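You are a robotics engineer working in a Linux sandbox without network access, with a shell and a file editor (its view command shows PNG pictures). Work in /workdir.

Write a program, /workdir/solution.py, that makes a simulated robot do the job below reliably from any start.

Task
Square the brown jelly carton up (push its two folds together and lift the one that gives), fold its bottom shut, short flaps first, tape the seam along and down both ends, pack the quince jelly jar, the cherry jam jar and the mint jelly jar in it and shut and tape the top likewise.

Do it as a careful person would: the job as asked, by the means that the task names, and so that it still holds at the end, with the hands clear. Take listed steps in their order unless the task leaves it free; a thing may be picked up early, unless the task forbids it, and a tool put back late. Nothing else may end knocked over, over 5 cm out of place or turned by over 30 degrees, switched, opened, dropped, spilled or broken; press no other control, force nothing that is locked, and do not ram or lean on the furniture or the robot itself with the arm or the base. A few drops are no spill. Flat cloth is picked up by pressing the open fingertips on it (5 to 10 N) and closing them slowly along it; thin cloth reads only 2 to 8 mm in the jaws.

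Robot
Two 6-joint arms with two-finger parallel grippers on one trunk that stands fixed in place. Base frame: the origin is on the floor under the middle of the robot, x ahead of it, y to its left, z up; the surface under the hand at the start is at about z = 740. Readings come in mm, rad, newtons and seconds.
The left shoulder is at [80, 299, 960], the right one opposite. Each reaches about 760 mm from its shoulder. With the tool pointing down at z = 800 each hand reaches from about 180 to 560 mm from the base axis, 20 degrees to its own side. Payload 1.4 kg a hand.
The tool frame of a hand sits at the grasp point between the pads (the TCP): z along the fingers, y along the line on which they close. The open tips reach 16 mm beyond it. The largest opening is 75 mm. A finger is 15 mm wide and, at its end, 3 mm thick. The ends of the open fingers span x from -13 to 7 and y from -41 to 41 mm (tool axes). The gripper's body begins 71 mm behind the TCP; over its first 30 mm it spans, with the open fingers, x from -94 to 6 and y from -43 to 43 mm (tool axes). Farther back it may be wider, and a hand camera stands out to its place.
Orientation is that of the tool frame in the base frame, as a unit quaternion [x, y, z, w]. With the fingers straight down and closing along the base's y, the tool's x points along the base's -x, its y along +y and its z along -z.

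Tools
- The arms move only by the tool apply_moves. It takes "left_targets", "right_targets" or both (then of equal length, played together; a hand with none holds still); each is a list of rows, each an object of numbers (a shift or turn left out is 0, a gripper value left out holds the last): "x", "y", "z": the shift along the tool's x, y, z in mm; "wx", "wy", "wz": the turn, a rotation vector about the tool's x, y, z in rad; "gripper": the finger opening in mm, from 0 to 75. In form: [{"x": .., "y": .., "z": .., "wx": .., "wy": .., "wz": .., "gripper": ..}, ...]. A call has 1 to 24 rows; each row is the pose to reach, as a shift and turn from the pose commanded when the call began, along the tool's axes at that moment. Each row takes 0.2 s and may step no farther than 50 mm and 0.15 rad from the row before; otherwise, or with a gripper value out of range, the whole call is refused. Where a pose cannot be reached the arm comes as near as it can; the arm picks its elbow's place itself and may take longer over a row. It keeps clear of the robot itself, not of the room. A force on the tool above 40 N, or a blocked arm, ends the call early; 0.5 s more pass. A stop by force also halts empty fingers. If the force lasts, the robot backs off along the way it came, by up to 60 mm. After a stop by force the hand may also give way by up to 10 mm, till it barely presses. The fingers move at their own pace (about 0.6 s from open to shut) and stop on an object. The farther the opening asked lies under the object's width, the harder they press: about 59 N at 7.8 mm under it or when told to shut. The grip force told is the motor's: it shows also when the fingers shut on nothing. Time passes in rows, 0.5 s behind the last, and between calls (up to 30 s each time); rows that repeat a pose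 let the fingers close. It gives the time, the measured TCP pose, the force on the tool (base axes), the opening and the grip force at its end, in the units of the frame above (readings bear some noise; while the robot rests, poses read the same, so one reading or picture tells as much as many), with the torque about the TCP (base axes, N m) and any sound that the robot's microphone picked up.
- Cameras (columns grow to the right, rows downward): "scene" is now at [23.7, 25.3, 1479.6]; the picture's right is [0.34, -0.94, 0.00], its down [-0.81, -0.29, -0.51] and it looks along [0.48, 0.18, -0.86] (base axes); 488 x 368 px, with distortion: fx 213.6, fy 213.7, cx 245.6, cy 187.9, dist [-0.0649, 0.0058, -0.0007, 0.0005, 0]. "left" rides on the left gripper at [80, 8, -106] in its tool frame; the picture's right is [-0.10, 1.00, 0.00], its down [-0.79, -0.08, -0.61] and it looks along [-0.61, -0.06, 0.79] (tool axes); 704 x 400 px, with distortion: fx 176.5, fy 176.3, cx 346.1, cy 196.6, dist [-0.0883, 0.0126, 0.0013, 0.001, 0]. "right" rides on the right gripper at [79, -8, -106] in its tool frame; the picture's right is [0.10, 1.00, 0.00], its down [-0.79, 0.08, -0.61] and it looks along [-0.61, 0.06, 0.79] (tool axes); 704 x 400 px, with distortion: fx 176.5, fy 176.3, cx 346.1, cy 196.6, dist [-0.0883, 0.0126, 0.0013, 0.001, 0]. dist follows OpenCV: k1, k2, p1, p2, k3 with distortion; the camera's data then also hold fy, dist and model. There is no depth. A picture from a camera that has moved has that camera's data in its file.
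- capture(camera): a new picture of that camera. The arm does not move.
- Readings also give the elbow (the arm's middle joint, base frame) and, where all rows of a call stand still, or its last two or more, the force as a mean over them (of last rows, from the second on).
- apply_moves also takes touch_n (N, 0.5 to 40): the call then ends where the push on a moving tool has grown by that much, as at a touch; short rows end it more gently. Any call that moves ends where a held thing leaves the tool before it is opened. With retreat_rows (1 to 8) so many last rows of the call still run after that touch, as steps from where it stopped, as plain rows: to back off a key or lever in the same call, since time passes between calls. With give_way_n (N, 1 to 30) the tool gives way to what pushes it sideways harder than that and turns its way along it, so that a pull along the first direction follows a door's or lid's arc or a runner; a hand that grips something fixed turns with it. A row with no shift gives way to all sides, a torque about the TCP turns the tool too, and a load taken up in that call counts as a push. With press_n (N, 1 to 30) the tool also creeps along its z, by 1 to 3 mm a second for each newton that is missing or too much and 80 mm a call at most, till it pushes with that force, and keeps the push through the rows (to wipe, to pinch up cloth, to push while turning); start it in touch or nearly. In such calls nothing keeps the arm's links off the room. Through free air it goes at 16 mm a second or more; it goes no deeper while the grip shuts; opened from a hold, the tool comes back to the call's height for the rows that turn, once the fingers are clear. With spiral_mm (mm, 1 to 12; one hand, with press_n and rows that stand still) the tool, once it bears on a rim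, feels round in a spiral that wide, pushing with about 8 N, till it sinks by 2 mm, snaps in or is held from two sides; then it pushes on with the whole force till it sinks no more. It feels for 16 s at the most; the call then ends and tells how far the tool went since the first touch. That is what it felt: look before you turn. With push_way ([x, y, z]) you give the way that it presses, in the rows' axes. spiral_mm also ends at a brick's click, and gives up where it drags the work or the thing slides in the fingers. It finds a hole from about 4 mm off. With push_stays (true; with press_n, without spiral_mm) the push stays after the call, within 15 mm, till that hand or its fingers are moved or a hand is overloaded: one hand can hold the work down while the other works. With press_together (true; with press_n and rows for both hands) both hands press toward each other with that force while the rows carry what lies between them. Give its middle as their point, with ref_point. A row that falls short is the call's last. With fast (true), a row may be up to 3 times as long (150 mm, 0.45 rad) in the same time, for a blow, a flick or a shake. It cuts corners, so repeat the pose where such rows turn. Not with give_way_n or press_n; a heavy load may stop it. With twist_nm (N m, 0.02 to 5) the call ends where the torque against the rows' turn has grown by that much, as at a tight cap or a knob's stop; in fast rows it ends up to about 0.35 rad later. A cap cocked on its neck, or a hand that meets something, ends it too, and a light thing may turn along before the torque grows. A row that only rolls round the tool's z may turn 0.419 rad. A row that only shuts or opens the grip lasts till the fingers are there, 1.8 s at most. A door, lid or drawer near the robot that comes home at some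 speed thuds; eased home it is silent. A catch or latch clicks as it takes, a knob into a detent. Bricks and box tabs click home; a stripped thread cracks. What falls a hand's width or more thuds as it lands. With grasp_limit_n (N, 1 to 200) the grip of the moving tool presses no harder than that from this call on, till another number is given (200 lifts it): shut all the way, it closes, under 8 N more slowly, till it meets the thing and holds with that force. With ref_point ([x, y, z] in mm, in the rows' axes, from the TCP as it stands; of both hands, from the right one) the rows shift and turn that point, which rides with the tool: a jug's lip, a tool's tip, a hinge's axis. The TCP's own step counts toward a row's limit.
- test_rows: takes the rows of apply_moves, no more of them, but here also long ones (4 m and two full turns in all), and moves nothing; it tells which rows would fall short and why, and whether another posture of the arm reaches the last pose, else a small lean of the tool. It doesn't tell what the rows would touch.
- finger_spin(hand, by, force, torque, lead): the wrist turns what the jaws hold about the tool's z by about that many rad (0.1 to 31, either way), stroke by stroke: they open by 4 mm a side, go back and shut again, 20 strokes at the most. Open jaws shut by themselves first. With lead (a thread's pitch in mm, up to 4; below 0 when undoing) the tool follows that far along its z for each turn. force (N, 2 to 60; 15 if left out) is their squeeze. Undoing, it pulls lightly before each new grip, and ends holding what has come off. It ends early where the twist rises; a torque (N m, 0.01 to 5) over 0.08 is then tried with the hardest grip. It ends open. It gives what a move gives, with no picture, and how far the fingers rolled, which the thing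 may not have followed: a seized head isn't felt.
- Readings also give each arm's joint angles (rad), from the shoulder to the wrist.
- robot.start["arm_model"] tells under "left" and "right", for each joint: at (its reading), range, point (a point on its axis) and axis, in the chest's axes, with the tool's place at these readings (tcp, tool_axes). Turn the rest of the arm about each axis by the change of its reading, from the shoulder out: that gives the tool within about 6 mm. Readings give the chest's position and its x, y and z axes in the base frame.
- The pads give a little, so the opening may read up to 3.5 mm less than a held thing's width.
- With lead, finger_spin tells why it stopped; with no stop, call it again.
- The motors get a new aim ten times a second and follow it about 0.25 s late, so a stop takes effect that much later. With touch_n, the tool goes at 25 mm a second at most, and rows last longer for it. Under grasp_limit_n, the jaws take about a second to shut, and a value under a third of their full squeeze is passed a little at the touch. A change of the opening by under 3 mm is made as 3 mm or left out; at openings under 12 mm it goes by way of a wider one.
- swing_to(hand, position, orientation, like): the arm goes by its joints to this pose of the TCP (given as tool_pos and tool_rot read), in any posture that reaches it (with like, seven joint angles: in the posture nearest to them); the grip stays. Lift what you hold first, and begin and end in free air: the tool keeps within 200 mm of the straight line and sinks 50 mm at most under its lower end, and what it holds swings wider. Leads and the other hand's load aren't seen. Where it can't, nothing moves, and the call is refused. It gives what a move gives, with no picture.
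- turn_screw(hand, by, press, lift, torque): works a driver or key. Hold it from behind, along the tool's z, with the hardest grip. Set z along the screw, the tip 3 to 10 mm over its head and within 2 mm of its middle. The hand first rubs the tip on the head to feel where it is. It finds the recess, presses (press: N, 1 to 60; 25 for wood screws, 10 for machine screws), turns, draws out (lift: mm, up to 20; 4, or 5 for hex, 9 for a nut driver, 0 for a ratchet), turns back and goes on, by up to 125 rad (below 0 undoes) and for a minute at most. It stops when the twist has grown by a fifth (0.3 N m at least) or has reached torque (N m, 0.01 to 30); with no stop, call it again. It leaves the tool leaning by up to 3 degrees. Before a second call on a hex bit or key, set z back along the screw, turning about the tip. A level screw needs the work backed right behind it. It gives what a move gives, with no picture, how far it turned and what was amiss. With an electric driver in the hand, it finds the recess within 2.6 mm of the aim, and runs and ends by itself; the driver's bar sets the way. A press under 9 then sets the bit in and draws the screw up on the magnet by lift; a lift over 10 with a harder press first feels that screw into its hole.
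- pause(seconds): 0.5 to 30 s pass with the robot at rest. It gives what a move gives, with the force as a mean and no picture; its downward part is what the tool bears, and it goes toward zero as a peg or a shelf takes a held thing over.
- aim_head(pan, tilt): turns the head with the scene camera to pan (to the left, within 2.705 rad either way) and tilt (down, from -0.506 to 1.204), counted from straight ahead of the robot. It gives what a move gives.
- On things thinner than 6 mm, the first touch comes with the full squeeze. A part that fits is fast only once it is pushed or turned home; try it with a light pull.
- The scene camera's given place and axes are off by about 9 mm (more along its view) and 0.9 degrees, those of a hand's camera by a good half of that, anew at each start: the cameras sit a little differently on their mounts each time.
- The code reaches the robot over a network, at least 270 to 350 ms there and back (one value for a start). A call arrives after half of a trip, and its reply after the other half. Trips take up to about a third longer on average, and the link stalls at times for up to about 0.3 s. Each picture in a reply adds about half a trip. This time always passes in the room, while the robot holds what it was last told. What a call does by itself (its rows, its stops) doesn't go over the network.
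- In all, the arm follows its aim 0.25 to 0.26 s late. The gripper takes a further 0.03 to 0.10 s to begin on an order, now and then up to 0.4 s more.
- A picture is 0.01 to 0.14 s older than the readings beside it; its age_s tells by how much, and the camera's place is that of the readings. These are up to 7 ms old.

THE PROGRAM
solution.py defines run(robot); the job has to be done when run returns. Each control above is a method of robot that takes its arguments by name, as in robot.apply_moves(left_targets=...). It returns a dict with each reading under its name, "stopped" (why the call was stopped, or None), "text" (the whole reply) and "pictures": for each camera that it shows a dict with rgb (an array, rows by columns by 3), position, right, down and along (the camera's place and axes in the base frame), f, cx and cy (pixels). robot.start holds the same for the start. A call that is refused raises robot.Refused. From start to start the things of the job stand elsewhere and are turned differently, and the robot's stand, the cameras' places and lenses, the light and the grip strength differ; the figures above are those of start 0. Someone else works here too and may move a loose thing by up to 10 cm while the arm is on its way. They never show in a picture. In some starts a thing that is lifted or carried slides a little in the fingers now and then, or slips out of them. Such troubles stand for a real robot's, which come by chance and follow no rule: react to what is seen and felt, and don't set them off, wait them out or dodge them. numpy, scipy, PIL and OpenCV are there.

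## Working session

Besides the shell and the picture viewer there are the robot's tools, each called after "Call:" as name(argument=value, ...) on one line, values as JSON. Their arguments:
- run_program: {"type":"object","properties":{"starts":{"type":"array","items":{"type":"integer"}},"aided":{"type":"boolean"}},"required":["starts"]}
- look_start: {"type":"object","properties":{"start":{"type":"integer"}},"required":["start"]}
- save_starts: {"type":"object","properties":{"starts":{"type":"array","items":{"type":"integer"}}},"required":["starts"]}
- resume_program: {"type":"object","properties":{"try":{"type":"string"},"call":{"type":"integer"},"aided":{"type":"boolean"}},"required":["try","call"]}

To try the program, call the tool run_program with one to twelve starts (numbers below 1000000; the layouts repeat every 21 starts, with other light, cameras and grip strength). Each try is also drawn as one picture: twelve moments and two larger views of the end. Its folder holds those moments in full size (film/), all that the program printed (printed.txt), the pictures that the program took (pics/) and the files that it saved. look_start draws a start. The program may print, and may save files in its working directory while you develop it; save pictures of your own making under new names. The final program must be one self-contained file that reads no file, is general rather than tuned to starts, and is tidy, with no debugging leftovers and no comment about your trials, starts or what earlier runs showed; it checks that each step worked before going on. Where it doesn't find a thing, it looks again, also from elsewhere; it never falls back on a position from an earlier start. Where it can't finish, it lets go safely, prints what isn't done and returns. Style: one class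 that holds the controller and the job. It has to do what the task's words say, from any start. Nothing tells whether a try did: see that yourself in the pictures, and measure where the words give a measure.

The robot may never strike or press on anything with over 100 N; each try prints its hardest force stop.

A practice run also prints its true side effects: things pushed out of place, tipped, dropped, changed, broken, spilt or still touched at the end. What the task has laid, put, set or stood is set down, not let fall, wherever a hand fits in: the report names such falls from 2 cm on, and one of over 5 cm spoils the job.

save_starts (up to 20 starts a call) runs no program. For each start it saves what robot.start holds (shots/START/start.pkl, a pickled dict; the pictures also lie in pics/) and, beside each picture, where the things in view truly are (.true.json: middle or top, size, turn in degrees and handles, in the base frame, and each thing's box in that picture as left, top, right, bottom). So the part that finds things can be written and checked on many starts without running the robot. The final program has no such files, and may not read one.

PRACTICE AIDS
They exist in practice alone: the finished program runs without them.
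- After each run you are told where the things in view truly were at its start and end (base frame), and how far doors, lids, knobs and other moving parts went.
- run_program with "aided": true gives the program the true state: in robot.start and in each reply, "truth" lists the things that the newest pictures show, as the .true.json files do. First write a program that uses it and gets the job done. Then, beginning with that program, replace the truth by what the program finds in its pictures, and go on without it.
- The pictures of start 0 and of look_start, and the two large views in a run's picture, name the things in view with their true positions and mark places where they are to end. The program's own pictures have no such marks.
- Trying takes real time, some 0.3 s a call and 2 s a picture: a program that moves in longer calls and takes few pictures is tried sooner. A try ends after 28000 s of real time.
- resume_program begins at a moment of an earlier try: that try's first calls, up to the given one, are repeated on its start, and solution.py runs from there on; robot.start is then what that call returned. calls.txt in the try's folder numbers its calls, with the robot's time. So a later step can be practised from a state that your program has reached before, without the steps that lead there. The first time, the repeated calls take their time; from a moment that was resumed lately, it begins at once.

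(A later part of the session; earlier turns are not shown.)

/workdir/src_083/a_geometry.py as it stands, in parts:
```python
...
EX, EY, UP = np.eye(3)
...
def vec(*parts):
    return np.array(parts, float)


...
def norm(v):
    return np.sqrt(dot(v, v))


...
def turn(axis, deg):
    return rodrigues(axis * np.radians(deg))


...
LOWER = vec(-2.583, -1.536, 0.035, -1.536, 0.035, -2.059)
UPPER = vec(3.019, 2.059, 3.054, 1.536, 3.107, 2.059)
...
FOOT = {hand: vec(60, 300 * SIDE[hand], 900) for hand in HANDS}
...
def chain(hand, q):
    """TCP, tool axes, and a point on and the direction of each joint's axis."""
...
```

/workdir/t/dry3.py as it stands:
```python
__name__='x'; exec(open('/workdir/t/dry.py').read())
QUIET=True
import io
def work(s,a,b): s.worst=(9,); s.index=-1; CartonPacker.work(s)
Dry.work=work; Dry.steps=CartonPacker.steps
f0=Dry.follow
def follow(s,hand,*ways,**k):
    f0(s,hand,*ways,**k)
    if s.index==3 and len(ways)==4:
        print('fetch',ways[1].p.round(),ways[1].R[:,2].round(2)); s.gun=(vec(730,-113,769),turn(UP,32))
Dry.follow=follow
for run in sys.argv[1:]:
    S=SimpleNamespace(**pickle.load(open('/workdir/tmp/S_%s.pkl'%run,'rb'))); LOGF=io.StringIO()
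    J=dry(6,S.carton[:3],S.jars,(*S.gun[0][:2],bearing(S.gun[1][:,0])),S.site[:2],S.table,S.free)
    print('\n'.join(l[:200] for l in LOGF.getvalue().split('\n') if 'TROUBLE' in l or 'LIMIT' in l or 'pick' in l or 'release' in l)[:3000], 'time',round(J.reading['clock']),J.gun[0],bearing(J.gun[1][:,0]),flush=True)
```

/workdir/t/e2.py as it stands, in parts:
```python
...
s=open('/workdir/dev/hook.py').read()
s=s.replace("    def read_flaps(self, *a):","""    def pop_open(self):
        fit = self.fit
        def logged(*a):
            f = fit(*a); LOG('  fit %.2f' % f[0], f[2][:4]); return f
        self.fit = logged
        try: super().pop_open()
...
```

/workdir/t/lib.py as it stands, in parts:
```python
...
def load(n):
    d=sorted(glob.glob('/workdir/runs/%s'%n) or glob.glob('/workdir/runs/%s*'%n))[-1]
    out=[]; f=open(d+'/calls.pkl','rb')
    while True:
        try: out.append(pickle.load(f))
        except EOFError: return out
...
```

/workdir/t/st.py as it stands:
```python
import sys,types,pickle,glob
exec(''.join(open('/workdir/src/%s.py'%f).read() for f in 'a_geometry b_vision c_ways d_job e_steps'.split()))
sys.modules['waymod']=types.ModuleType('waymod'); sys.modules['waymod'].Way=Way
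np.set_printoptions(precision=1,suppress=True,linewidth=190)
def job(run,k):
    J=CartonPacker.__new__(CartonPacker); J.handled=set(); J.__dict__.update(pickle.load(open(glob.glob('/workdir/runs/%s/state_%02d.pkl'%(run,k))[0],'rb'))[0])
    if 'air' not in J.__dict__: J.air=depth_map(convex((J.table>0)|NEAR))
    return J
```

```bash
cd /workdir; (python3 t/dryall.py 6 12 2>&1 | tail -12 | cut -c1-200) & (python3 t/dry3.py 077_start2 2>&1 | tail -8 | cut -c1-200); wait; cat build.sh
```

```text
  #219 pick left [240. 640. 808.] z [-0.06, -0.03, -1.0] | 
  #228 release left [299.  -4. 814.] width 52
  #235 pick left [440. 540. 808.] z [0.0, -0.0, -1.0] | 
  #244 release left [349.  38. 811.] width 52
  #300 pick right [ 544.  -232.8  764. ] z [0.09, 0.33, -0.94] | 
  #332 release right [ 544.  -232.8  764. ] width 22
  #342 pick right [ 524.6 -305.3  764. ] z [0.18, 0.68, -0.71] | 
  #348 release right [ 694.9 -148.5  764. ] width 22 time 809 [782.7 -57.8 769. ] 38.0
#### 6 [ 459.5  -47.4 -104. ] {'quince': [517.0, 249.0], 'cherry': [635.0, -6.0], 'mint': [336.0, -267.0]} [539.0, -406.0, 769.0] 10.0
stand (array([ 460., -520.,  769.]), np.float64(30.0))
 time 777
#### 12 [452.4 -10.1 163. ] {'quince': [760.0, 237.0], 'cherry': [544.0, 261.0], 'mint': [490.0, -302.0]} (539, -506) 10
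stand (array([ 500., -520.,  769.]), np.float64(45.0))
 time 799
#!/bin/bash
# build.sh final | build.sh dev "LAST=5; RESUME=('063_start6',3); VERBOSE=(6,)"
cd /workdir; cat src/a_geometry.py src/b_vision.py src/c_ways.py src/d_job.py src/e_steps.py > solution.py
if [ "$1" = dev ]; then cat dev/hook.py >> solution.py; echo "LAST=99; RESUME=None; VERBOSE=(); $2" >> solution.py; fi
python3 -m py_compile solution.py; wc -l solution.py
```

```bash
cd /workdir; grep -v '^    #' runs/083_start115/log.txt | cut -c1-200 | head -30; ls shots | head -100 | tr '\n' ' '; python3 - <<'E'
import json
for cam in ('scene','left','right'):
    for t in json.load(open('/workdir/shots/10/pics/000_%s.true.json'%cam))['things']:
        if 'gun' in t['name'] or 'jar' in t['name'] or 'inside' in t['name']: print(cam,t)
E
```

```text
== 0 find the carton call 0 t=0 cpu=1
  #6 measure scene 0.86 lying [523.9 140.5 -61.2   2. ] | true [536.6 141.7 737.2] -62.6 open 2 tilt 6 
== 1 calibrate call 6 t=7 cpu=1
  #34 measure scene 0.94 lying [538.9 137.3 -61.7   2. ] | true [536.8 142.  737.3] -62.4 open 2 tilt 6 
== 2 find the jars and the tape gun call 60 t=122 cpu=5
  #61 gun [ 879. -121.  769.] 57 1 | mint[451 -70 776]
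  #69 jars quin[370.6  50.1] cher[518.2 373.4] mint[447.9 -69.2] | quin[367  50 776] cher[517 378 776] mint[451 -70 776]
  site [20. 10.  0.]
== 3 find a place for the tape gun call 69 t=134 cpu=6
TROUBLE #70 no hand reaches there ['choose_gun_stand:1885', 'fetch_gun:1876', 'best:1581']
TROUBLE #73 no hand reaches there ['choose_gun_stand:1885', 'fetch_gun:1876', 'best:1581']
TROUBLE #76 no hand reaches there ['choose_gun_stand:1885', 'fetch_gun:1876', 'best:1581']
TROUBLE #79 no hand reaches there ['choose_gun_stand:1885', 'fetch_gun:1876', 'best:1581']
TROUBLE #82 no hand reaches there ['choose_gun_stand:1885', 'fetch_gun:1876', 'best:1581']
TROUBLE #85 no hand reaches there ['choose_gun_stand:1885', 'fetch_gun:1876', 'best:1581']
TROUBLE #88 no hand reaches there ['choose_gun_stand:1885', 'fetch_gun:1876', 'best:1581']
== END call 90 t=160
0 1 10 11 12 13 14 15 16 17 18 19 2 3 4 5 500 501 502 503 504 505 506 507 508 509 510 511 512 513 514 515 516 517 518 519 520 521 522 523 524 525 526 527 528 529 530 531 532 533 534 535 536 537 538 539 540 541 542 543 544 545 546 547 548 549 550 551 552 553 554 555 556 557 558 559 6 7 8 9 scene {'name': 'quince jelly jar', 'centre': [367.0, 50.0, 776.0], 'size': [54.0, 54.0, 72.0], 'yaw': 95.0, 'tilt': 0, 'foot_top_z': [740.0, 812.0], 'box': [260, 203, 279, 229]}
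scene {'name': 'brown jelly carton inside', 'top': [463.0, 188.0, 818.0], 'size': [208.0, 138.0], 'yaw': -62.0}
scene {'name': 'cherry jam jar', 'centre': [517.0, 378.0, 776.0], 'size': [54.0, 54.0, 72.0], 'yaw': -54.0, 'tilt': 0, 'foot_top_z': [740.0, 812.0], 'box': [179, 145, 198, 166]}
scene {'name': 'mint jelly jar', 'centre': [451.0, -70.0, 776.0], 'size': [54.0, 54.0, 72.0], 'yaw': 66.0, 'tilt': 0, 'foot_top_z': [740.0, 812.0]}
left {'name': 'quince jelly jar', 'centre': [367.0, 50.0, 776.0], 'size': [54.0, 54.0, 72.0], 'yaw': 95.0, 'tilt': 0, 'foot_top_z': [740.0, 812.0], 'box': [183, 138, 230, 179]}
left {'name': 'brown jelly carton inside', 'top': [463.0, 188.0, 818.0], 'size': [208.0, 138.0], 'yaw': -62.0}
left {'name': 'cherry jam jar', 'centre': [517.0, 378.0, 776.0], 'size': [54.0, 54.0, 72.0], 'yaw': -54.0, 'tilt': 0, 'foot_top_z': [740.0, 812.0], 'box': [359, 189, 384, 224]}
left {'name': 'mint jelly jar', 'centre': [451.0, -70.0, 776.0], 'size': [54.0, 54.0, 72.0], 'yaw': 66.0, 'tilt': 0, 'foot_top_z': [740.0, 812.0], 'box': [159, 177, 201, 212]}
right {'name': 'quince jelly jar', 'centre': [367.0, 50.0, 776.0], 'size': [54.0, 54.0, 72.0], 'yaw': 95.0, 'tilt': 0, 'foot_top_z': [740.0, 812.0], 'box': [371, 155, 404, 194]}
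right {'name': 'brown jelly carton inside', 'top': [463.0, 188.0, 818.0], 'size': [208.0, 138.0], 'yaw': -62.0}
right {'name': 'cherry jam jar', 'centre': [517.0, 378.0, 776.0], 'size': [54.0, 54.0, 72.0], 'yaw': -54.0, 'tilt': 0, 'foot_top_z': [740.0, 812.0], 'box': [470, 214, 504, 246]}
right {'name': 'mint jelly jar', 'centre': [451.0, -70.0, 776.0], 'size': [54.0, 54.0, 72.0], 'yaw': 66.0, 'tilt': 0, 'foot_top_z': [740.0, 812.0], 'box': [315, 185, 340, 221]}
```

```bash
cd /workdir; grep -n "FOOT\|^LOWER\|^UPPER\|^LINKS\|^STIFF" src/a_geometry.py | head; sed -n '/^def chain/,/^def torques/p' src/a_geometry.py | head -70; cat > tmp/r.py <<'E'
exec(open('/workdir/t/st.py').read())
rng=np.random.default_rng(0)
q=rng.uniform(LOWER,UPPER,(400000,6)); q[:,0]=0; q[:,3]=rng.normal(0,.05,len(q)); 
p,R=chain('right',q)[:2]; tip=p+16*R[...,2]
r=norm((tip-FOOT['right'])[:,:2])
for z in (750,765,780,800):
    m=np.abs(tip[:,2]-z)<5; k=np.argmax(np.where(m,r,0)); print(z,r[k],q[k].round(2).tolist(),R[k][:,2].round(2).tolist())
at=vec(879,-121,769); A=turn(UP,57)
for x in (-158,-138,-110): 
    e=at+A@vec(x,-17.5,0); print(x,e,norm((e-FOOT['right'])[:2]),norm((e-FOOT['left'])[:2]))
print(FOOT)
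E
python3 tmp/r.py
```

```text
105:LOWER = vec(-2.583, -1.536, 0.035, -1.536, 0.035, -2.059)
106:UPPER = vec(3.019, 2.059, 3.054, 1.536, 3.107, 2.059)
107:UPPER_ARM, FOREARM, CRANK, WRIST = 264.0, np.hypot(245, 60), np.arctan2(60, 245), 74.0
108:STIFFNESS = vec(80, 80, 80, 10, 10, 10)                     # N m / rad, of the motors
112:FOOT = {hand: vec(60, 300 * SIDE[hand], 900) for hand in HANDS}
128:    shoulder = FOOT[hand] + 60.1 * UP + 20 * out
137:    points = np.stack([FOOT[hand] + 0 * out, shoulder, elbow, knuckle, wrist, wrist], -2)
145:    wrist = p - 166.2 * z - 44.2 * x - FOOT[hand] - 60.1 * UP
180:    tilt, foot = rodrigues(errors[9:12]), FOOT[hand]
187:    tilt, foot = rodrigues(errors[9:12]), FOOT[hand]
def chain(hand, q):
    """TCP, tool axes, and a point on and the direction of each joint's axis."""
    s = SIDE[hand]
    out = heading(np.degrees(-s * q[..., 0]))
    across = cross(UP, out)

    def along(pitch):
        return np.sin(pitch)[..., None] * out + np.cos(pitch)[..., None] * UP

    shoulder = FOOT[hand] + 60.1 * UP + 20 * out
    elbow = shoulder + UPPER_ARM * along(q[..., 1])
    knuckle = elbow + FOREARM * along(q[..., 1] + q[..., 2] - CRANK)
    link = along(q[..., 1:4].sum(-1))
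    wrist = knuckle + WRIST * link
    yaw, roll = s * (q[..., 4:5] - np.pi / 2), -s * q[..., 5:6]
    z = link * np.cos(yaw) + across * np.sin(yaw)
    x0 = cross(across, link)
    x = x0 * np.cos(roll) + cross(z, x0) * np.sin(roll)
    points = np.stack([FOOT[hand] + 0 * out, shoulder, elbow, knuckle, wrist, wrist], -2)
    axes = np.stack([0 * out - s * UP, across, across, across, -s * x0, -s * z], -2)
    return wrist + 166.2 * z + 44.2 * x, np.stack([x, cross(z, x), z], -1), points, axes


def solve(hand, p, R):
    """Joint angles for a TCP pose, and their least margin to a limit (negative when out of reach)."""
    s, x, z = SIDE[hand], R[..., 0], R[..., 2]
    wrist = p - 166.2 * z - 44.2 * x - FOOT[hand] - 60.1 * UP
    out = heading(bearing(wrist))
    across = cross(UP, out)
    pitch = np.arctan2(dot(z, out), z[..., 2]) % (2 * np.pi)
    a, b = dot(wrist, out) - 20 - WRIST * np.sin(pitch), wrist[..., 2] - WRIST * np.cos(pitch)
    bend = np.arccos(np.clip((a * a + b * b - UPPER_ARM ** 2 - FOREARM ** 2) / (2 * UPPER_ARM * FOREARM), -1, 1))
    lift = np.arctan2(a, b) - np.arctan2(FOREARM * np.sin(bend), UPPER_ARM + FOREARM * np.cos(bend))
    x0 = np.cos(pitch)[..., None] * out - np.sin(pitch)[..., None] * UP
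    q = np.stack([-s * np.radians(bearing(wrist)), lift, bend + CRANK, pitch - lift - bend - CRANK,
                  np.pi / 2 + s * np.arcsin(np.clip(dot(z, across), -1, 1)),
                  -s * np.arctan2(dot(x, cross(z, x0)), dot(x, x0))], -1)
    stretch = (UPPER_ARM + FOREARM - np.hypot(a, b)) / 100
    return q, np.minimum(np.minimum(q - LOWER, UPPER - q).min(-1), stretch)


def torques(hand, q, loads, own_weight=False):
750 766.2066634857279 [0.0, 1.87, 0.13, -0.04, 1.82, 1.89] [0.9, -0.24, -0.37]
765 770.1277778195209 [0.0, 1.75, 0.28, -0.04, 1.71, 2.01] [0.9, -0.14, -0.41]
780 772.8166180629996 [0.0, 1.69, 0.34, -0.02, 1.76, 2.01] [0.89, -0.18, -0.41]
800 778.5842774835469 [0.0, 1.74, 0.23, -0.03, 1.21, -1.97] [0.88, 0.35, -0.33]
-158 [ 807.6 -263.   769. ] 748.5367428874099 935.9255391697891
-138 [ 818.5 -246.3  769. ] 760.417327200054 934.7490450881197
-110 [ 833.8 -222.8  769. ] 777.6095871200972 933.819364055597
{'left': array([ 60., 300., 900.]), 'right': array([  60., -300.,  900.])}
```

```bash
cd /workdir; cp -r src src_084; ./build.sh dev "VERBOSE=(7,10,16)"
```

```text
2267 solution.py
```

Call:
run_program(starts=[117,118,125,128,129,130,131,132,133,134,135,137], aided=true)

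```text
start 117: the program ran to its end; ended at 1263 s after 618 calls; force stops 0; side effects: none; picture: runs/084_start117/film.png
truly, at the start (base frame, mm): quince jelly jar middle [760.0, 237.0, 776.0], turned -120.0 degrees; brown jelly carton inside top [537.0, 10.0, 818.0], turned 163.0 degrees; cherry jam jar middle [544.0, 261.0, 776.0], turned -121.0 degrees; mint jelly jar middle [490.0, -302.0, 776.0], turned 164.0 degrees; brown jelly carton back top flap middle [355.0, -74.0, 751.0], turned to 0.0 degrees (shut 90.0, open 0.0); brown jelly carton back wall middle [380.0, 11.0, 751.0], turned to 178.0 degrees (shut 90.0, open 0.0); brown jelly carton right wall middle [347.0, 22.0, 744.0], turned to 2.0 degrees (shut 90.0, open 0.0); brown jelly carton front top flap middle [498.0, -117.0, 742.0], turned to 0.0 degrees (shut 90.0, open 0.0); brown jelly carton left top flap middle [533.0, -124.0, 748.0], turned to 0.0 degrees (shut 90.0, open 0.0); brown jelly carton back bottom flap middle [406.0, 96.0, 751.0], turned to 0.0 degrees (shut 90.0, open 0.0); brown jelly carton right bottom flap middle [372.0, 103.0, 744.0], turned to -0.0 degrees (shut 90.0, open 0.0); brown jelly carton left wall middle [557.0, -43.0, 748.0], turned to 2.0 degrees (shut 90.0, open 0.0); brown jelly carton front bottom flap middle [550.0, 53.0, 742.0], turned to 0.0 degrees (shut 90.0, open 0.0); brown jelly carton left bottom flap middle [582.0, 39.0, 748.0], turned to 0.0 degrees (shut 90.0, open 0.0)
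truly, at the end (base frame, mm): brown jelly carton middle [412.0, -67.0, 792.0], turned 150.0 degrees; blue tape gun middle [581.0, -456.0, 769.0], turned 12.0 degrees; brown jelly carton right wall middle [351.0, 57.0, 792.0], turned to 87.4 degrees (shut 90.0, open 0.0); brown jelly carton right top flap middle [384.0, 39.0, 839.0], turned to 90.0 degrees (shut 90.0, open 0.0)
truly, parts that move: brown jelly carton back top flap turns from 90 (shut) to 0 (open) degrees: 0 at the start, -1.1 to 90.3 on the way, 90.3 at the end; brown jelly carton back wall turns from 90 (shut) to 0 (open) degrees: 178 at the start, 45 to 178 on the way, 92.6 at the end; brown jelly carton right wall turns from 90 (shut) to 0 (open) degrees: 2 at the start, 2 to 135 on the way, 87.4 at the end; brown jelly carton front top flap turns from 90 (shut) to 0 (open) degrees: 0 at the start, -3.1 to 90.4 on the way, 90.3 at the end; brown jelly carton left top flap turns from 90 (shut) to 0 (open) degrees: 0 at the start, 0 to 159.3 on the way, 95.3 at the end; brown jelly carton back bottom flap turns from 90 (shut) to 0 (open) degrees: 0 at the start, 0 to 90.4 on the way, 90 at the end; brown jelly carton right bottom flap turns from 90 (shut) to 0 (open) degrees: -0 at the start, -0 to 155.4 on the way, 89.7 at the end; brown jelly carton left wall turns from 90 (shut) to 0 (open) degrees: 2 at the start, 2 to 135 on the way, 87.4 at the end

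start 118: the program ran to its end; ended at 1356 s after 677 calls; force stops 0; side effects: none; picture: runs/084_start118/film.png
truly, at the start (base frame, mm): quince jelly jar middle [332.0, 233.0, 776.0], turned 123.0 degrees; brown jelly carton inside top [474.0, 192.0, 818.0], turned -126.0 degrees; cherry jam jar middle [479.0, 371.0, 776.0], turned 115.0 degrees; mint jelly jar middle [362.0, -189.0, 776.0], turned -76.0 degrees; brown jelly carton back bottom flap middle [350.0, 97.0, 751.0], turned to 0.0 degrees (shut 90.0, open 0.0); brown jelly carton back wall middle [421.0, 44.0, 751.0], turned to 178.0 degrees (shut 90.0, open 0.0); brown jelly carton left bottom flap middle [462.0, 244.0, 748.0], turned to 0.0 degrees (shut 90.0, open 0.0); brown jelly carton front bottom flap middle [438.0, 218.0, 742.0], turned to 0.0 degrees (shut 90.0, open 0.0); brown jelly carton back top flap middle [493.0, -8.0, 751.0], turned to 0.0 degrees (shut 90.0, open 0.0); brown jelly carton left wall middle [531.0, 194.0, 748.0], turned to 2.0 degrees (shut 90.0, open 0.0); brown jelly carton left top flap middle [599.0, 143.0, 748.0], turned to 0.0 degrees (shut 90.0, open 0.0)
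truly, at the end (base frame, mm): brown jelly carton middle [398.0, -67.0, 792.0], turned 150.0 degrees; brown jelly carton right wall middle [338.0, 57.0, 792.0], turned to 88.2 degrees (shut 90.0, open 0.0); brown jelly carton right top flap middle [372.0, 39.0, 839.0], turned to 90.0 degrees (shut 90.0, open 0.0); blue tape gun middle [587.0, -300.0, 769.0], turned 10.0 degrees
truly, parts that move: brown jelly carton back bottom flap turns from 90 (shut) to 0 (open) degrees: 0 at the start, 0 to 90.4 on the way, 90 at the end; brown jelly carton back wall turns from 90 (shut) to 0 (open) degrees: 178 at the start, 45 to 178 on the way, 91.8 at the end; brown jelly carton left bottom flap turns from 90 (shut) to 0 (open) degrees: 0 at the start, 0 to 156.2 on the way, 90.1 at the end; brown jelly carton front bottom flap turns from 90 (shut) to 0 (open) degrees: 0 at the start, 0 to 90.5 on the way, 90 at the end; brown jelly carton back top flap turns from 90 (shut) to 0 (open) degrees: 0 at the start, -0.9 to 90.3 on the way, 90.3 at the end; brown jelly carton left wall turns from 90 (shut) to 0 (open) degrees: 2 at the start, 2 to 135 on the way, 88.2 at the end; brown jelly carton left top flap turns from 90 (shut) to 0 (open) degrees: 0 at the start, 0 to 159.6 on the way, 95.4 at the end; brown jelly carton front top flap turns from 90 (shut) to 0 (open) degrees: 0 at the start, -4 to 90.5 on the way, 90.2 at the end

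start 125: the program ran to its end; ended at 1411 s after 671 calls; force stops 0; side effects: none; picture: runs/084_start125/film.png
truly, at the start (base frame, mm): quince jelly jar middle [413.0, 246.0, 776.0], turned 89.0 degrees; brown jelly carton inside top [442.0, 114.0, 818.0], turned -139.0 degrees; cherry jam jar middle [569.0, 252.0, 776.0], turned 93.0 degrees; mint jelly jar middle [303.0, -209.0, 776.0], turned 171.0 degrees; brown jelly carton back wall middle [359.0, -18.0, 751.0], turned to 178.0 degrees (shut 90.0, open 0.0); brown jelly carton back bottom flap middle [300.0, 48.0, 751.0], turned to 0.0 degrees (shut 90.0, open 0.0); brown jelly carton back top flap middle [417.0, -85.0, 751.0], turned to 0.0 degrees (shut 90.0, open 0.0); brown jelly carton front bottom flap middle [413.0, 147.0, 742.0], turned to 0.0 degrees (shut 90.0, open 0.0); brown jelly carton left bottom flap middle [442.0, 167.0, 748.0], turned to 0.0 degrees (shut 90.0, open 0.0); brown jelly carton left wall middle [498.0, 104.0, 748.0], turned to 2.0 degrees (shut 90.0, open 0.0); brown jelly carton left top flap middle [554.0, 40.0, 748.0], turned to 0.0 degrees (shut 90.0, open 0.0)
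truly, at the end (base frame, mm): brown jelly carton middle [293.0, -7.0, 793.0], turned 91.0 degrees; quince jelly jar middle [392.0, 72.0, 783.0], turned 85.0 degrees; brown jelly carton inside top [369.0, -5.0, 748.0], turned 91.0 degrees; cherry jam jar middle [344.0, 41.0, 783.0], turned 27.0 degrees; mint jelly jar middle [387.0, -5.0, 779.0], turned 61.0 degrees; blue tape gun middle [417.0, -532.0, 769.0], turned 30.0 degrees; brown jelly carton right top flap middle [367.0, 109.0, 877.0], turned to 1.0 degrees (shut 90.0, open 0.0); brown jelly carton left top flap middle [371.0, -114.0, 877.0], turned to 0.0 degrees (shut 90.0, open 0.0); brown jelly carton right wall middle [367.0, 110.0, 792.0], turned to 87.4 degrees (shut 90.0, open 0.0); brown jelly carton left wall middle [371.0, -114.0, 792.0], turned to 87.4 degrees (shut 90.0, open 0.0); brown jelly carton right bottom flap middle [369.0, 72.0, 745.0], turned to 89.7 degrees (shut 90.0, open 0.0); brown jelly carton front top flap middle [292.0, -7.0, 881.0], turned to -1.4 degrees (shut 90.0, open 0.0)
truly, parts that move: brown jelly carton back wall turns from 90 (shut) to 0 (open) degrees: 178 at the start, 45 to 178 on the way, 92.6 at the end; brown jelly carton back bottom flap turns from 90 (shut) to 0 (open) degrees: 0 at the start, 0 to 90.4 on the way, 89.9 at the end; brown jelly carton back top flap turns from 90 (shut) to 0 (open) degrees: 0 at the start, -1.5 to 2.2 on the way, -1.3 at the end; brown jelly carton front bottom flap turns from 90 (shut) to 0 (open) degrees: 0 at the start, 0 to 90.4 on the way, 89.9 at the end; brown jelly carton left bottom flap turns from 90 (shut) to 0 (open) degrees: 0 at the start, 0 to 153.5 on the way, 89.7 at the end; brown jelly carton left wall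 turns from 90 (shut) to 0 (open) degrees: 2 at the start, 2 to 135 on the way, 87.4 at the end; brown jelly carton left top flap turns from 90 (shut) to 0 (open) degrees: 0 at the start, 0 to 0 on the way, 0 at the end; brown jelly carton right bottom flap turns from 90 (shut) to 0 (open) degrees: -0 at the start, -0 to 157.1 on the way, 89.7 at the end
Not done fold the top's short flaps the carton does not follow to its place

start 128: the program ran to its end; ended at 1159 s after 562 calls; force stops 0; side effects: none; picture: runs/084_start128/film.png
truly, at the start (base frame, mm): quince jelly jar middle [328.0, 112.0, 776.0], turned 173.0 degrees; brown jelly carton inside top [431.0, 179.0, 818.0], turned -62.0 degrees; cherry jam jar middle [430.0, 440.0, 776.0], turned 23.0 degrees; mint jelly jar middle [641.0, -50.0, 776.0], turned -101.0 degrees; brown jelly carton left bottom flap middle [379.0, 192.0, 748.0], turned to 0.0 degrees (shut 90.0, open 0.0); brown jelly carton back bottom flap middle [462.0, 26.0, 751.0], turned to 0.0 degrees (shut 90.0, open 0.0); brown jelly carton left wall middle [455.0, 231.0, 748.0], turned to 2.0 degrees (shut 90.0, open 0.0); brown jelly carton front bottom flap middle [392.0, 159.0, 742.0], turned to 0.0 degrees (shut 90.0, open 0.0); brown jelly carton left top flap middle [530.0, 270.0, 748.0], turned to 0.0 degrees (shut 90.0, open 0.0); brown jelly carton back wall middle [540.0, 67.0, 751.0], turned to 178.0 degrees (shut 90.0, open 0.0); brown jelly carton back top flap middle [619.0, 108.0, 751.0], turned to 0.0 degrees (shut 90.0, open 0.0)
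truly, at the end (base frame, mm): brown jelly carton middle [416.0, -49.0, 792.0], turned 151.0 degrees; brown jelly carton right wall middle [352.0, 74.0, 792.0], turned to 87.4 degrees (shut 90.0, open 0.0); brown jelly carton right top flap middle [386.0, 57.0, 839.0], turned to 90.0 degrees (shut 90.0, open 0.0)
truly, parts that move: brown jelly carton left bottom flap turns from 90 (shut) to 0 (open) degrees: 0 at the start, 0 to 154.6 on the way, 89.7 at the end; brown jelly carton back bottom flap turns from 90 (shut) to 0 (open) degrees: 0 at the start, 0 to 90.4 on the way, 90 at the end; brown jelly carton left wall turns from 90 (shut) to 0 (open) degrees: 2 at the start, 2 to 135 on the way, 87.4 at the end; brown jelly carton front bottom flap turns from 90 (shut) to 0 (open) degrees: 0 at the start, 0 to 90.4 on the way, 90 at the end; brown jelly carton left top flap turns from 90 (shut) to 0 (open) degrees: 0 at the start, 0 to 159.4 on the way, 95.3 at the end; brown jelly carton back wall turns from 90 (shut) to 0 (open) degrees: 178 at the start, 45 to 178 on the way, 92.6 at the end; brown jelly carton back top flap turns from 90 (shut) to 0 (open) degrees: 0 at the start, -1.1 to 90.3 on the way, 90.3 at the end; brown jelly carton front top flap turns from 90 (shut) to 0 (open) degrees: 0 at the start, -3.9 to 90.4 on the way, 90.2 at the end

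start 129: the program ran to its end; ended at 1330 s after 671 calls; force stops 0; side effects: none; picture: runs/084_start129/film.png
truly, at the start (base frame, mm): quince jelly jar middle [329.0, -117.0, 776.0], turned -61.0 degrees; brown jelly carton inside top [461.0, -137.0, 818.0], turned -83.0 degrees; cherry jam jar middle [556.0, 61.0, 776.0], turned -54.0 degrees; mint jelly jar middle [435.0, -468.0, 776.0], turned -85.0 degrees; brown jelly carton back bottom flap middle [436.0, -292.0, 751.0], turned to 0.0 degrees (shut 90.0, open 0.0); brown jelly carton front bottom flap middle [417.0, -143.0, 742.0], turned to 0.0 degrees (shut 90.0, open 0.0); brown jelly carton left bottom flap middle [416.0, -108.0, 748.0], turned to 0.0 degrees (shut 90.0, open 0.0); brown jelly carton back wall middle [524.0, -280.0, 751.0], turned to 178.0 degrees (shut 90.0, open 0.0); brown jelly carton left wall middle [501.0, -97.0, 748.0], turned to 2.0 degrees (shut 90.0, open 0.0); brown jelly carton back top flap middle [612.0, -269.0, 751.0], turned to 0.0 degrees (shut 90.0, open 0.0); brown jelly carton left top flap middle [585.0, -86.0, 748.0], turned to 0.0 degrees (shut 90.0, open 0.0)
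truly, at the end (base frame, mm): brown jelly carton middle [405.0, -59.0, 792.0], turned 150.0 degrees; blue tape gun middle [536.0, -608.0, 769.0], turned 10.0 degrees; brown jelly carton right wall middle [344.0, 65.0, 792.0], turned to 87.4 degrees (shut 90.0, open 0.0); brown jelly carton right top flap middle [377.0, 47.0, 839.0], turned to 90.0 degrees (shut 90.0, open 0.0)
truly, parts that move: brown jelly carton back bottom flap turns from 90 (shut) to 0 (open) degrees: 0 at the start, -0.7 to 90.4 on the way, 90 at the end; brown jelly carton front bottom flap turns from 90 (shut) to 0 (open) degrees: 0 at the start, -1 to 90.4 on the way, 90 at the end; brown jelly carton left bottom flap turns from 90 (shut) to 0 (open) degrees: 0 at the start, 0 to 155.8 on the way, 89.8 at the end; brown jelly carton back wall turns from 90 (shut) to 0 (open) degrees: 178 at the start, 45 to 178 on the way, 92.6 at the end; brown jelly carton left wall turns from 90 (shut) to 0 (open) degrees: 2 at the start, 2 to 135 on the way, 87.4 at the end; brown jelly carton back top flap turns from 90 (shut) to 0 (open) degrees: 0 at the start, -0.9 to 90.3 on the way, 90.3 at the end; brown jelly carton left top flap turns from 90 (shut) to 0 (open) degrees: 0 at the start, 0 to 159.4 on the way, 95.3 at the end; brown jelly carton front top flap turns from 90 (shut) to 0 (open) degrees: 0 at the start, -5 to 90.4 on the way, 90.2 at the end

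start 130: the program ran to its end; ended at 1200 s after 613 calls; force stops 0; side effects: none; picture: runs/084_start130/film.png
truly, at the start (base frame, mm): quince jelly jar middle [346.0, 211.0, 776.0], turned 163.0 degrees; brown jelly carton inside top [494.0, 168.0, 818.0], turned -124.0 degrees; cherry jam jar middle [486.0, 344.0, 776.0], turned 60.0 degrees; mint jelly jar middle [514.0, -170.0, 776.0], turned -66.0 degrees; brown jelly carton back bottom flap middle [373.0, 69.0, 751.0], turned to 0.0 degrees (shut 90.0, open 0.0); brown jelly carton back wall middle [446.0, 19.0, 751.0], turned to 178.0 degrees (shut 90.0, open 0.0); brown jelly carton front bottom flap middle [457.0, 193.0, 742.0], turned to 0.0 degrees (shut 90.0, open 0.0); brown jelly carton left bottom flap middle [480.0, 219.0, 748.0], turned to 0.0 degrees (shut 90.0, open 0.0); brown jelly carton back top flap middle [520.0, -31.0, 751.0], turned to 0.0 degrees (shut 90.0, open 0.0); brown jelly carton left wall middle [550.0, 172.0, 748.0], turned to 2.0 degrees (shut 90.0, open 0.0); brown jelly carton left top flap middle [621.0, 124.0, 748.0], turned to 0.0 degrees (shut 90.0, open 0.0)
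truly, at the end (base frame, mm): brown jelly carton middle [409.0, -63.0, 792.0], turned 150.0 degrees; blue tape gun middle [588.0, -304.0, 769.0], turned 10.0 degrees; brown jelly carton right wall middle [347.0, 61.0, 792.0], turned to 87.4 degrees (shut 90.0, open 0.0); brown jelly carton right top flap middle [381.0, 43.0, 839.0], turned to 90.0 degrees (shut 90.0, open 0.0)
truly, parts that move: brown jelly carton back bottom flap turns from 90 (shut) to 0 (open) degrees: 0 at the start, 0 to 90.4 on the way, 90 at the end; brown jelly carton back wall turns from 90 (shut) to 0 (open) degrees: 178 at the start, 45 to 178 on the way, 92.6 at the end; brown jelly carton front bottom flap turns from 90 (shut) to 0 (open) degrees: 0 at the start, 0 to 90.4 on the way, 90 at the end; brown jelly carton left bottom flap turns from 90 (shut) to 0 (open) degrees: 0 at the start, 0 to 157.4 on the way, 90.6 at the end; brown jelly carton back top flap turns from 90 (shut) to 0 (open) degrees: 0 at the start, -1.1 to 90.3 on the way, 90.3 at the end; brown jelly carton left wall turns from 90 (shut) to 0 (open) degrees: 2 at the start, 2 to 135 on the way, 87.4 at the end; brown jelly carton left top flap turns from 90 (shut) to 0 (open) degrees: 0 at the start, 0 to 158.8 on the way, 94.9 at the end; brown jelly carton front top flap turns from 90 (shut) to 0 (open) degrees: 0 at the start, -3.5 to 90.4 on the way, 90.3 at the end

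start 131: the program ran to its end; ended at 1172 s after 569 calls; force stops 0; side effects: none; picture: runs/084_start131/film.png
truly, at the start (base frame, mm): quince jelly jar middle [434.0, 376.0, 776.0], turned 106.0 degrees; brown jelly carton inside top [440.0, 136.0, 818.0], turned -110.0 degrees; cherry jam jar middle [568.0, 309.0, 776.0], turned 116.0 degrees; mint jelly jar middle [321.0, -145.0, 776.0], turned 28.0 degrees; brown jelly carton back bottom flap middle [346.0, 11.0, 751.0], turned to 0.0 degrees (shut 90.0, open 0.0); brown jelly carton back wall middle [429.0, -20.0, 751.0], turned to 178.0 degrees (shut 90.0, open 0.0); brown jelly carton left bottom flap middle [414.0, 183.0, 748.0], turned to 0.0 degrees (shut 90.0, open 0.0); brown jelly carton front bottom flap middle [398.0, 152.0, 742.0], turned to 0.0 degrees (shut 90.0, open 0.0); brown jelly carton left wall middle [494.0, 154.0, 748.0], turned to 2.0 degrees (shut 90.0, open 0.0); brown jelly carton back top flap middle [512.0, -51.0, 751.0], turned to 0.0 degrees (shut 90.0, open 0.0); brown jelly carton left top flap middle [573.0, 124.0, 748.0], turned to 0.0 degrees (shut 90.0, open 0.0); brown jelly carton front top flap middle [565.0, 90.0, 742.0], turned to 0.0 degrees (shut 90.0, open 0.0)
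truly, at the end (base frame, mm): brown jelly carton middle [410.0, -68.0, 792.0], turned 150.0 degrees; blue tape gun middle [536.0, -357.0, 769.0], turned 10.0 degrees; brown jelly carton right wall middle [348.0, 56.0, 792.0], turned to 87.4 degrees (shut 90.0, open 0.0); brown jelly carton right top flap middle [382.0, 38.0, 839.0], turned to 90.0 degrees (shut 90.0, open 0.0); brown jelly carton front top flap middle [429.0, -35.0, 843.0], turned to 90.3 degrees (shut 90.0, open 0.0)
truly, parts that move: brown jelly carton back bottom flap turns from 90 (shut) to 0 (open) degrees: 0 at the start, 0 to 90.4 on the way, 90 at the end; brown jelly carton back wall turns from 90 (shut) to 0 (open) degrees: 178 at the start, 45 to 178 on the way, 92.6 at the end; brown jelly carton left bottom flap turns from 90 (shut) to 0 (open) degrees: 0 at the start, 0 to 154.7 on the way, 89.7 at the end; brown jelly carton front bottom flap turns from 90 (shut) to 0 (open) degrees: 0 at the start, 0 to 90.4 on the way, 90 at the end; brown jelly carton left wall turns from 90 (shut) to 0 (open) degrees: 2 at the start, 2 to 135 on the way, 87.4 at the end; brown jelly carton back top flap turns from 90 (shut) to 0 (open) degrees: 0 at the start, -1.1 to 90.3 on the way, 90.3 at the end; brown jelly carton left top flap turns from 90 (shut) to 0 (open) degrees: 0 at the start, 0 to 159.6 on the way, 95.4 at the end; brown jelly carton front top flap turns from 90 (shut) to 0 (open) degrees: 0 at the start, -5 to 90.4 on the way, 90.3 at the end

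start 132: the program ran to its end; ended at 1212 s after 607 calls; force stops 0; side effects: none; picture: runs/084_start132/film.png
truly, at the start (base frame, mm): quince jelly jar middle [517.0, 249.0, 776.0], turned 7.0 degrees; brown jelly carton inside top [435.0, 36.0, 818.0], turned -104.0 degrees; cherry jam jar middle [635.0, -6.0, 776.0], turned -33.0 degrees; mint jelly jar middle [336.0, -267.0, 776.0], turned -78.0 degrees; brown jelly carton left bottom flap middle [404.0, 80.0, 748.0], turned to 0.0 degrees (shut 90.0, open 0.0); brown jelly carton front bottom flap middle [392.0, 46.0, 742.0], turned to 0.0 degrees (shut 90.0, open 0.0); brown jelly carton back bottom flap middle [356.0, -99.0, 751.0], turned to 0.0 degrees (shut 90.0, open 0.0); brown jelly carton left wall middle [487.0, 59.0, 748.0], turned to 2.0 degrees (shut 90.0, open 0.0); brown jelly carton back wall middle [442.0, -121.0, 751.0], turned to 178.0 degrees (shut 90.0, open 0.0); brown jelly carton left top flap middle [569.0, 38.0, 748.0], turned to 0.0 degrees (shut 90.0, open 0.0); brown jelly carton back top flap middle [528.0, -142.0, 751.0], turned to 0.0 degrees (shut 90.0, open 0.0)
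truly, at the end (base frame, mm): brown jelly carton middle [411.0, -62.0, 792.0], turned 150.0 degrees; blue tape gun middle [538.0, -406.0, 769.0], turned 9.0 degrees; brown jelly carton right wall middle [349.0, 61.0, 792.0], turned to 87.4 degrees (shut 90.0, open 0.0); brown jelly carton right top flap middle [383.0, 44.0, 839.0], turned to 90.0 degrees (shut 90.0, open 0.0)
truly, parts that move: brown jelly carton left bottom flap turns from 90 (shut) to 0 (open) degrees: 0 at the start, 0 to 156.2 on the way, 90 at the end; brown jelly carton front bottom flap turns from 90 (shut) to 0 (open) degrees: 0 at the start, -0.7 to 90.4 on the way, 90 at the end; brown jelly carton back bottom flap turns from 90 (shut) to 0 (open) degrees: 0 at the start, -1.1 to 90.4 on the way, 90 at the end; brown jelly carton left wall turns from 90 (shut) to 0 (open) degrees: 2 at the start, 2 to 135 on the way, 87.4 at the end; brown jelly carton back wall turns from 90 (shut) to 0 (open) degrees: 178 at the start, 45 to 178 on the way, 92.6 at the end; brown jelly carton left top flap turns from 90 (shut) to 0 (open) degrees: 0 at the start, 0 to 159.3 on the way, 95.2 at the end; brown jelly carton back top flap turns from 90 (shut) to 0 (open) degrees: 0 at the start, -1.2 to 90.3 on the way, 90.3 at the end; brown jelly carton front top flap turns from 90 (shut) to 0 (open) degrees: 0 at the start, -4.2 to 90.4 on the way, 90.2 at the end

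start 133: the program ran to its end; ended at 888 s after 442 calls; force stops 0; side effects: none; picture: runs/084_start133/film.png
truly, at the start (base frame, mm): brown jelly carton middle [468.0, 25.0, 742.0], turned -58.0 degrees; quince jelly jar middle [488.0, 300.0, 776.0], turned 70.0 degrees; brown jelly carton inside top [430.0, 1.0, 818.0], turned -58.0 degrees; cherry jam jar middle [666.0, 246.0, 776.0], turned 106.0 degrees; mint jelly jar middle [383.0, -269.0, 776.0], turned 15.0 degrees; brown jelly carton left bottom flap middle [378.0, 10.0, 748.0], turned to 0.0 degrees (shut 90.0, open 0.0); brown jelly carton front bottom flap middle [393.0, -22.0, 742.0], turned to 0.0 degrees (shut 90.0, open 0.0); brown jelly carton left wall middle [450.0, 55.0, 748.0], turned to 2.0 degrees (shut 90.0, open 0.0); brown jelly carton back bottom flap middle [472.0, -149.0, 751.0], turned to 0.0 degrees (shut 90.0, open 0.0); brown jelly carton back wall middle [547.0, -103.0, 751.0], turned to 178.0 degrees (shut 90.0, open 0.0); brown jelly carton left top flap middle [522.0, 99.0, 748.0], turned to 0.0 degrees (shut 90.0, open 0.0); brown jelly carton front top flap middle [544.0, 71.0, 742.0], turned to 0.0 degrees (shut 90.0, open 0.0); brown jelly carton back top flap middle [623.0, -56.0, 751.0], turned to 0.0 degrees (shut 90.0, open 0.0)
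truly, at the end (base frame, mm): brown jelly carton middle [266.0, 115.0, 866.0], turned -32.0 degrees; quince jelly jar middle [334.0, 545.0, 776.0], turned 176.0 degrees; brown jelly carton inside top [306.0, 180.0, 911.0], turned -32.0 degrees; cherry jam jar middle [666.0, 246.0, 776.0], turned 106.0 degrees; mint jelly jar middle [240.0, -518.0, 776.0], turned -41.0 degrees; brown jelly carton left bottom flap middle [246.0, 216.0, 911.0], turned to 93.3 degrees (shut 90.0, open 0.0); brown jelly carton back wall middle [353.0, 242.0, 866.0], turned to 92.6 degrees (shut 90.0, open 0.0); brown jelly carton back bottom flap middle [332.0, 209.0, 917.0], turned to 90.1 degrees (shut 90.0, open 0.0); brown jelly carton left wall middle [214.0, 238.0, 866.0], turned to 87.4 degrees (shut 90.0, open 0.0); brown jelly carton front bottom flap middle [286.0, 147.0, 917.0], turned to 90.3 degrees (shut 90.0, open 0.0); brown jelly carton left top flap middle [214.0, 238.0, 782.0], turned to 0.0 degrees (shut 90.0, open 0.0); brown jelly carton back top flap middle [352.0, 241.0, 778.0], turned to 1.5 degrees (shut 90.0, open 0.0); brown jelly carton right bottom flap middle [372.0, 140.0, 911.0], turned to 92.8 degrees (shut 90.0, open 0.0); blue tape gun middle [499.0, -520.0, 769.0], turned 46.0 degrees; brown jelly carton right wall middle [404.0, 119.0, 866.0], turned to 87.4 degrees (shut 90.0, open 0.0); brown jelly carton front top flap middle [266.0, 115.0, 778.0], turned to 0.6 degrees (shut 90.0, open 0.0)
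truly, parts that move: brown jelly carton left bottom flap turns from 90 (shut) to 0 (open) degrees: 0 at the start, 0 to 156.7 on the way, 93.3 at the end; brown jelly carton front bottom flap turns from 90 (shut) to 0 (open) degrees: 0 at the start, -1.4 to 90.6 on the way, 90.3 at the end; brown jelly carton left wall turns from 90 (shut) to 0 (open) degrees: 2 at the start, 2 to 135 on the way, 87.4 at the end; brown jelly carton back bottom flap turns from 90 (shut) to 0 (open) degrees: 0 at the start, -1.5 to 90.5 on the way, 90.1 at the end; brown jelly carton back wall turns from 90 (shut) to 0 (open) degrees: 178 at the start, 45 to 178 on the way, 92.6 at the end; brown jelly carton left top flap turns from 90 (shut) to 0 (open) degrees: 0 at the start, 0 to 0 on the way, 0 at the end; brown jelly carton front top flap turns from 90 (shut) to 0 (open) degrees: 0 at the start, -0.4 to 11.5 on the way, 0.6 at the end; brown jelly carton back top flap turns from 90 (shut) to 0 (open) degrees: 0 at the start, 0 to 2.6 on the way, 1.5 at the end
Not done shut and tape the bottom the carton has moved

start 134: the program ran to its end; ended at 1154 s after 591 calls; force stops 0; side effects: none; picture: runs/084_start134/film.png
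truly, at the start (base frame, mm): quince jelly jar middle [499.0, 202.0, 776.0], turned 34.0 degrees; brown jelly carton inside top [414.0, -8.0, 818.0], turned -112.0 degrees; cherry jam jar middle [639.0, 112.0, 776.0], turned 85.0 degrees; mint jelly jar middle [588.0, -303.0, 776.0], turned -22.0 degrees; brown jelly carton back bottom flap middle [318.0, -131.0, 751.0], turned to 0.0 degrees (shut 90.0, open 0.0); brown jelly carton left bottom flap middle [390.0, 40.0, 748.0], turned to 0.0 degrees (shut 90.0, open 0.0); brown jelly carton back wall middle [401.0, -164.0, 751.0], turned to 178.0 degrees (shut 90.0, open 0.0); brown jelly carton front bottom flap middle [373.0, 8.0, 742.0], turned to 0.0 degrees (shut 90.0, open 0.0); brown jelly carton left wall middle [469.0, 9.0, 748.0], turned to 2.0 degrees (shut 90.0, open 0.0); brown jelly carton back top flap middle [483.0, -196.0, 751.0], turned to 0.0 degrees (shut 90.0, open 0.0); brown jelly carton front top flap middle [538.0, -57.0, 742.0], turned to 0.0 degrees (shut 90.0, open 0.0); brown jelly carton left top flap middle [548.0, -23.0, 748.0], turned to 0.0 degrees (shut 90.0, open 0.0)
truly, at the end (base frame, mm): brown jelly carton middle [418.0, -66.0, 792.0], turned 150.0 degrees; blue tape gun middle [535.0, -504.0, 769.0], turned 10.0 degrees; brown jelly carton right wall middle [358.0, 58.0, 792.0], turned to 87.4 degrees (shut 90.0, open 0.0); brown jelly carton right top flap middle [391.0, 40.0, 839.0], turned to 90.0 degrees (shut 90.0, open 0.0)
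truly, parts that move: brown jelly carton back bottom flap turns from 90 (shut) to 0 (open) degrees: 0 at the start, 0 to 90.4 on the way, 90 at the end; brown jelly carton left bottom flap turns from 90 (shut) to 0 (open) degrees: 0 at the start, 0 to 156 on the way, 89.9 at the end; brown jelly carton back wall turns from 90 (shut) to 0 (open) degrees: 178 at the start, 45 to 178 on the way, 92.6 at the end; brown jelly carton front bottom flap turns from 90 (shut) to 0 (open) degrees: 0 at the start, 0 to 90.4 on the way, 90 at the end; brown jelly carton left wall turns from 90 (shut) to 0 (open) degrees: 2 at the start, 2 to 135 on the way, 87.4 at the end; brown jelly carton back top flap turns from 90 (shut) to 0 (open) degrees: 0 at the start, -1.1 to 90.3 on the way, 90.3 at the end; brown jelly carton front top flap turns from 90 (shut) to 0 (open) degrees: 0 at the start, -4.2 to 90.4 on the way, 90.2 at the end; brown jelly carton left top flap turns from 90 (shut) to 0 (open) degrees: 0 at the start, 0 to 159.8 on the way, 95.4 at the end

start 135: the program ran to its end; ended at 1312 s after 686 calls; force stops 0; side effects: none; picture: runs/084_start135/film.png
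truly, at the start (base frame, mm): quince jelly jar middle [501.0, 48.0, 776.0], turned 147.0 degrees; brown jelly carton inside top [521.0, -200.0, 818.0], turned -127.0 degrees; cherry jam jar middle [308.0, -180.0, 776.0], turned -93.0 degrees; mint jelly jar middle [299.0, -549.0, 776.0], turned -31.0 degrees; brown jelly carton right bottom flap middle [377.0, -323.0, 744.0], turned to -0.0 degrees (shut 90.0, open 0.0); brown jelly carton back bottom flap middle [395.0, -293.0, 751.0], turned to 0.0 degrees (shut 90.0, open 0.0); brown jelly carton back wall middle [465.0, -347.0, 751.0], turned to 178.0 degrees (shut 90.0, open 0.0); brown jelly carton back top flap middle [536.0, -400.0, 751.0], turned to 0.0 degrees (shut 90.0, open 0.0); brown jelly carton left bottom flap middle [510.0, -148.0, 748.0], turned to 0.0 degrees (shut 90.0, open 0.0); brown jelly carton front bottom flap middle [486.0, -173.0, 742.0], turned to 0.0 degrees (shut 90.0, open 0.0); brown jelly carton left wall middle [578.0, -199.0, 748.0], turned to 2.0 degrees (shut 90.0, open 0.0); brown jelly carton left top flap middle [645.0, -251.0, 748.0], turned to 0.0 degrees (shut 90.0, open 0.0); blue tape gun middle [539.0, -706.0, 769.0], turned 10.0 degrees
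truly, at the end (base frame, mm): brown jelly carton middle [440.0, -70.0, 792.0], turned 150.0 degrees; brown jelly carton right wall middle [379.0, 54.0, 792.0], turned to 87.4 degrees (shut 90.0, open 0.0); brown jelly carton right top flap middle [413.0, 37.0, 839.0], turned to 90.0 degrees (shut 90.0, open 0.0)
truly, parts that move: brown jelly carton right bottom flap turns from 90 (shut) to 0 (open) degrees: -0 at the start, -0 to 155.6 on the way, 89.7 at the end; brown jelly carton back bottom flap turns from 90 (shut) to 0 (open) degrees: 0 at the start, 0 to 90.4 on the way, 90 at the end; brown jelly carton back wall turns from 90 (shut) to 0 (open) degrees: 178 at the start, 45 to 178 on the way, 92.6 at the end; brown jelly carton back top flap turns from 90 (shut) to 0 (open) degrees: 0 at the start, -1.4 to 90.3 on the way, 90.3 at the end; brown jelly carton left bottom flap turns from 90 (shut) to 0 (open) degrees: 0 at the start, 0 to 155.9 on the way, 89.9 at the end; brown jelly carton front bottom flap turns from 90 (shut) to 0 (open) degrees: 0 at the start, 0 to 90.4 on the way, 90 at the end; brown jelly carton left wall turns from 90 (shut) to 0 (open) degrees: 2 at the start, 2 to 135 on the way, 87.4 at the end; brown jelly carton left top flap turns from 90 (shut) to 0 (open) degrees: 0 at the start, 0 to 158.9 on the way, 95 at the end

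start 137: the program ran to its end; ended at 356 s after 211 calls; force stops 0; side effects: none; picture: runs/084_start137/film.png
truly, at the start (base frame, mm): quince jelly jar middle [514.0, -2.0, 776.0], turned -115.0 degrees; brown jelly carton inside top [548.0, -180.0, 818.0], turned -152.0 degrees; cherry jam jar middle [689.0, -18.0, 776.0], turned 92.0 degrees; mint jelly jar middle [401.0, -95.0, 776.0], turned -78.0 degrees; brown jelly carton right bottom flap middle [366.0, -230.0, 744.0], turned to -0.0 degrees (shut 90.0, open 0.0); brown jelly carton back bottom flap middle [395.0, -210.0, 751.0], turned to 0.0 degrees (shut 90.0, open 0.0); brown jelly carton back wall middle [436.0, -289.0, 751.0], turned to 178.0 degrees (shut 90.0, open 0.0); brown jelly carton back top flap middle [478.0, -368.0, 751.0], turned to 0.0 degrees (shut 90.0, open 0.0); brown jelly carton front bottom flap middle [528.0, -141.0, 742.0], turned to 0.0 degrees (shut 90.0, open 0.0); brown jelly carton left bottom flap middle [561.0, -128.0, 748.0], turned to 0.0 degrees (shut 90.0, open 0.0); blue tape gun middle [306.0, -527.0, 769.0], turned -35.0 degrees; brown jelly carton left wall middle [600.0, -203.0, 748.0], turned to 2.0 degrees (shut 90.0, open 0.0); brown jelly carton left top flap middle [640.0, -278.0, 748.0], turned to 0.0 degrees (shut 90.0, open 0.0)
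truly, at the end (base frame, mm): quince jelly jar middle [649.0, 306.0, 776.0], turned -79.0 degrees; brown jelly carton inside top [391.0, 33.0, 818.0], turned -90.0 degrees; cherry jam jar middle [641.0, -424.0, 776.0], turned 55.0 degrees; mint jelly jar middle [244.0, -369.0, 776.0], turned -168.0 degrees; blue tape gun middle [306.0, -527.0, 769.0], turned -35.0 degrees; brown jelly carton back bottom flap middle [348.0, -118.0, 751.0], turned to 0.0 degrees (shut 90.0, open 0.0); brown jelly carton back wall middle [436.0, -117.0, 751.0], turned to 178.0 degrees (shut 90.0, open 0.0); brown jelly carton left bottom flap middle [351.0, 68.0, 748.0], turned to 0.3 degrees (shut 90.0, open 0.0)
truly, parts that move: brown jelly carton right bottom flap turns from 90 (shut) to 0 (open) degrees: -0 at the start, -0 to -0 on the way, 0 at the end; brown jelly carton back bottom flap turns from 90 (shut) to 0 (open) degrees: 0 at the start, 0 to 0 on the way, 0 at the end; brown jelly carton back wall turns from 90 (shut) to 0 (open) degrees: 178 at the start, 178 to 178 on the way, 178 at the end; brown jelly carton back top flap turns from 90 (shut) to 0 (open) degrees: 0 at the start, 0 to 0.4 on the way, 0.4 at the end; brown jelly carton front bottom flap turns from 90 (shut) to 0 (open) degrees: 0 at the start, 0 to 0.1 on the way, 0 at the end; brown jelly carton left bottom flap turns from 90 (shut) to 0 (open) degrees: 0 at the start, 0 to 0.4 on the way, 0.3 at the end; brown jelly carton left wall turns from 90 (shut) to 0 (open) degrees: 2 at the start, 2 to 2 on the way, 2 at the end; brown jelly carton left top flap turns from 90 (shut) to 0 (open) degrees: 0 at the start, 0 to 0 on the way, 0 at the end
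Not done lay the tape gun ready the tape gun is not where it was
```

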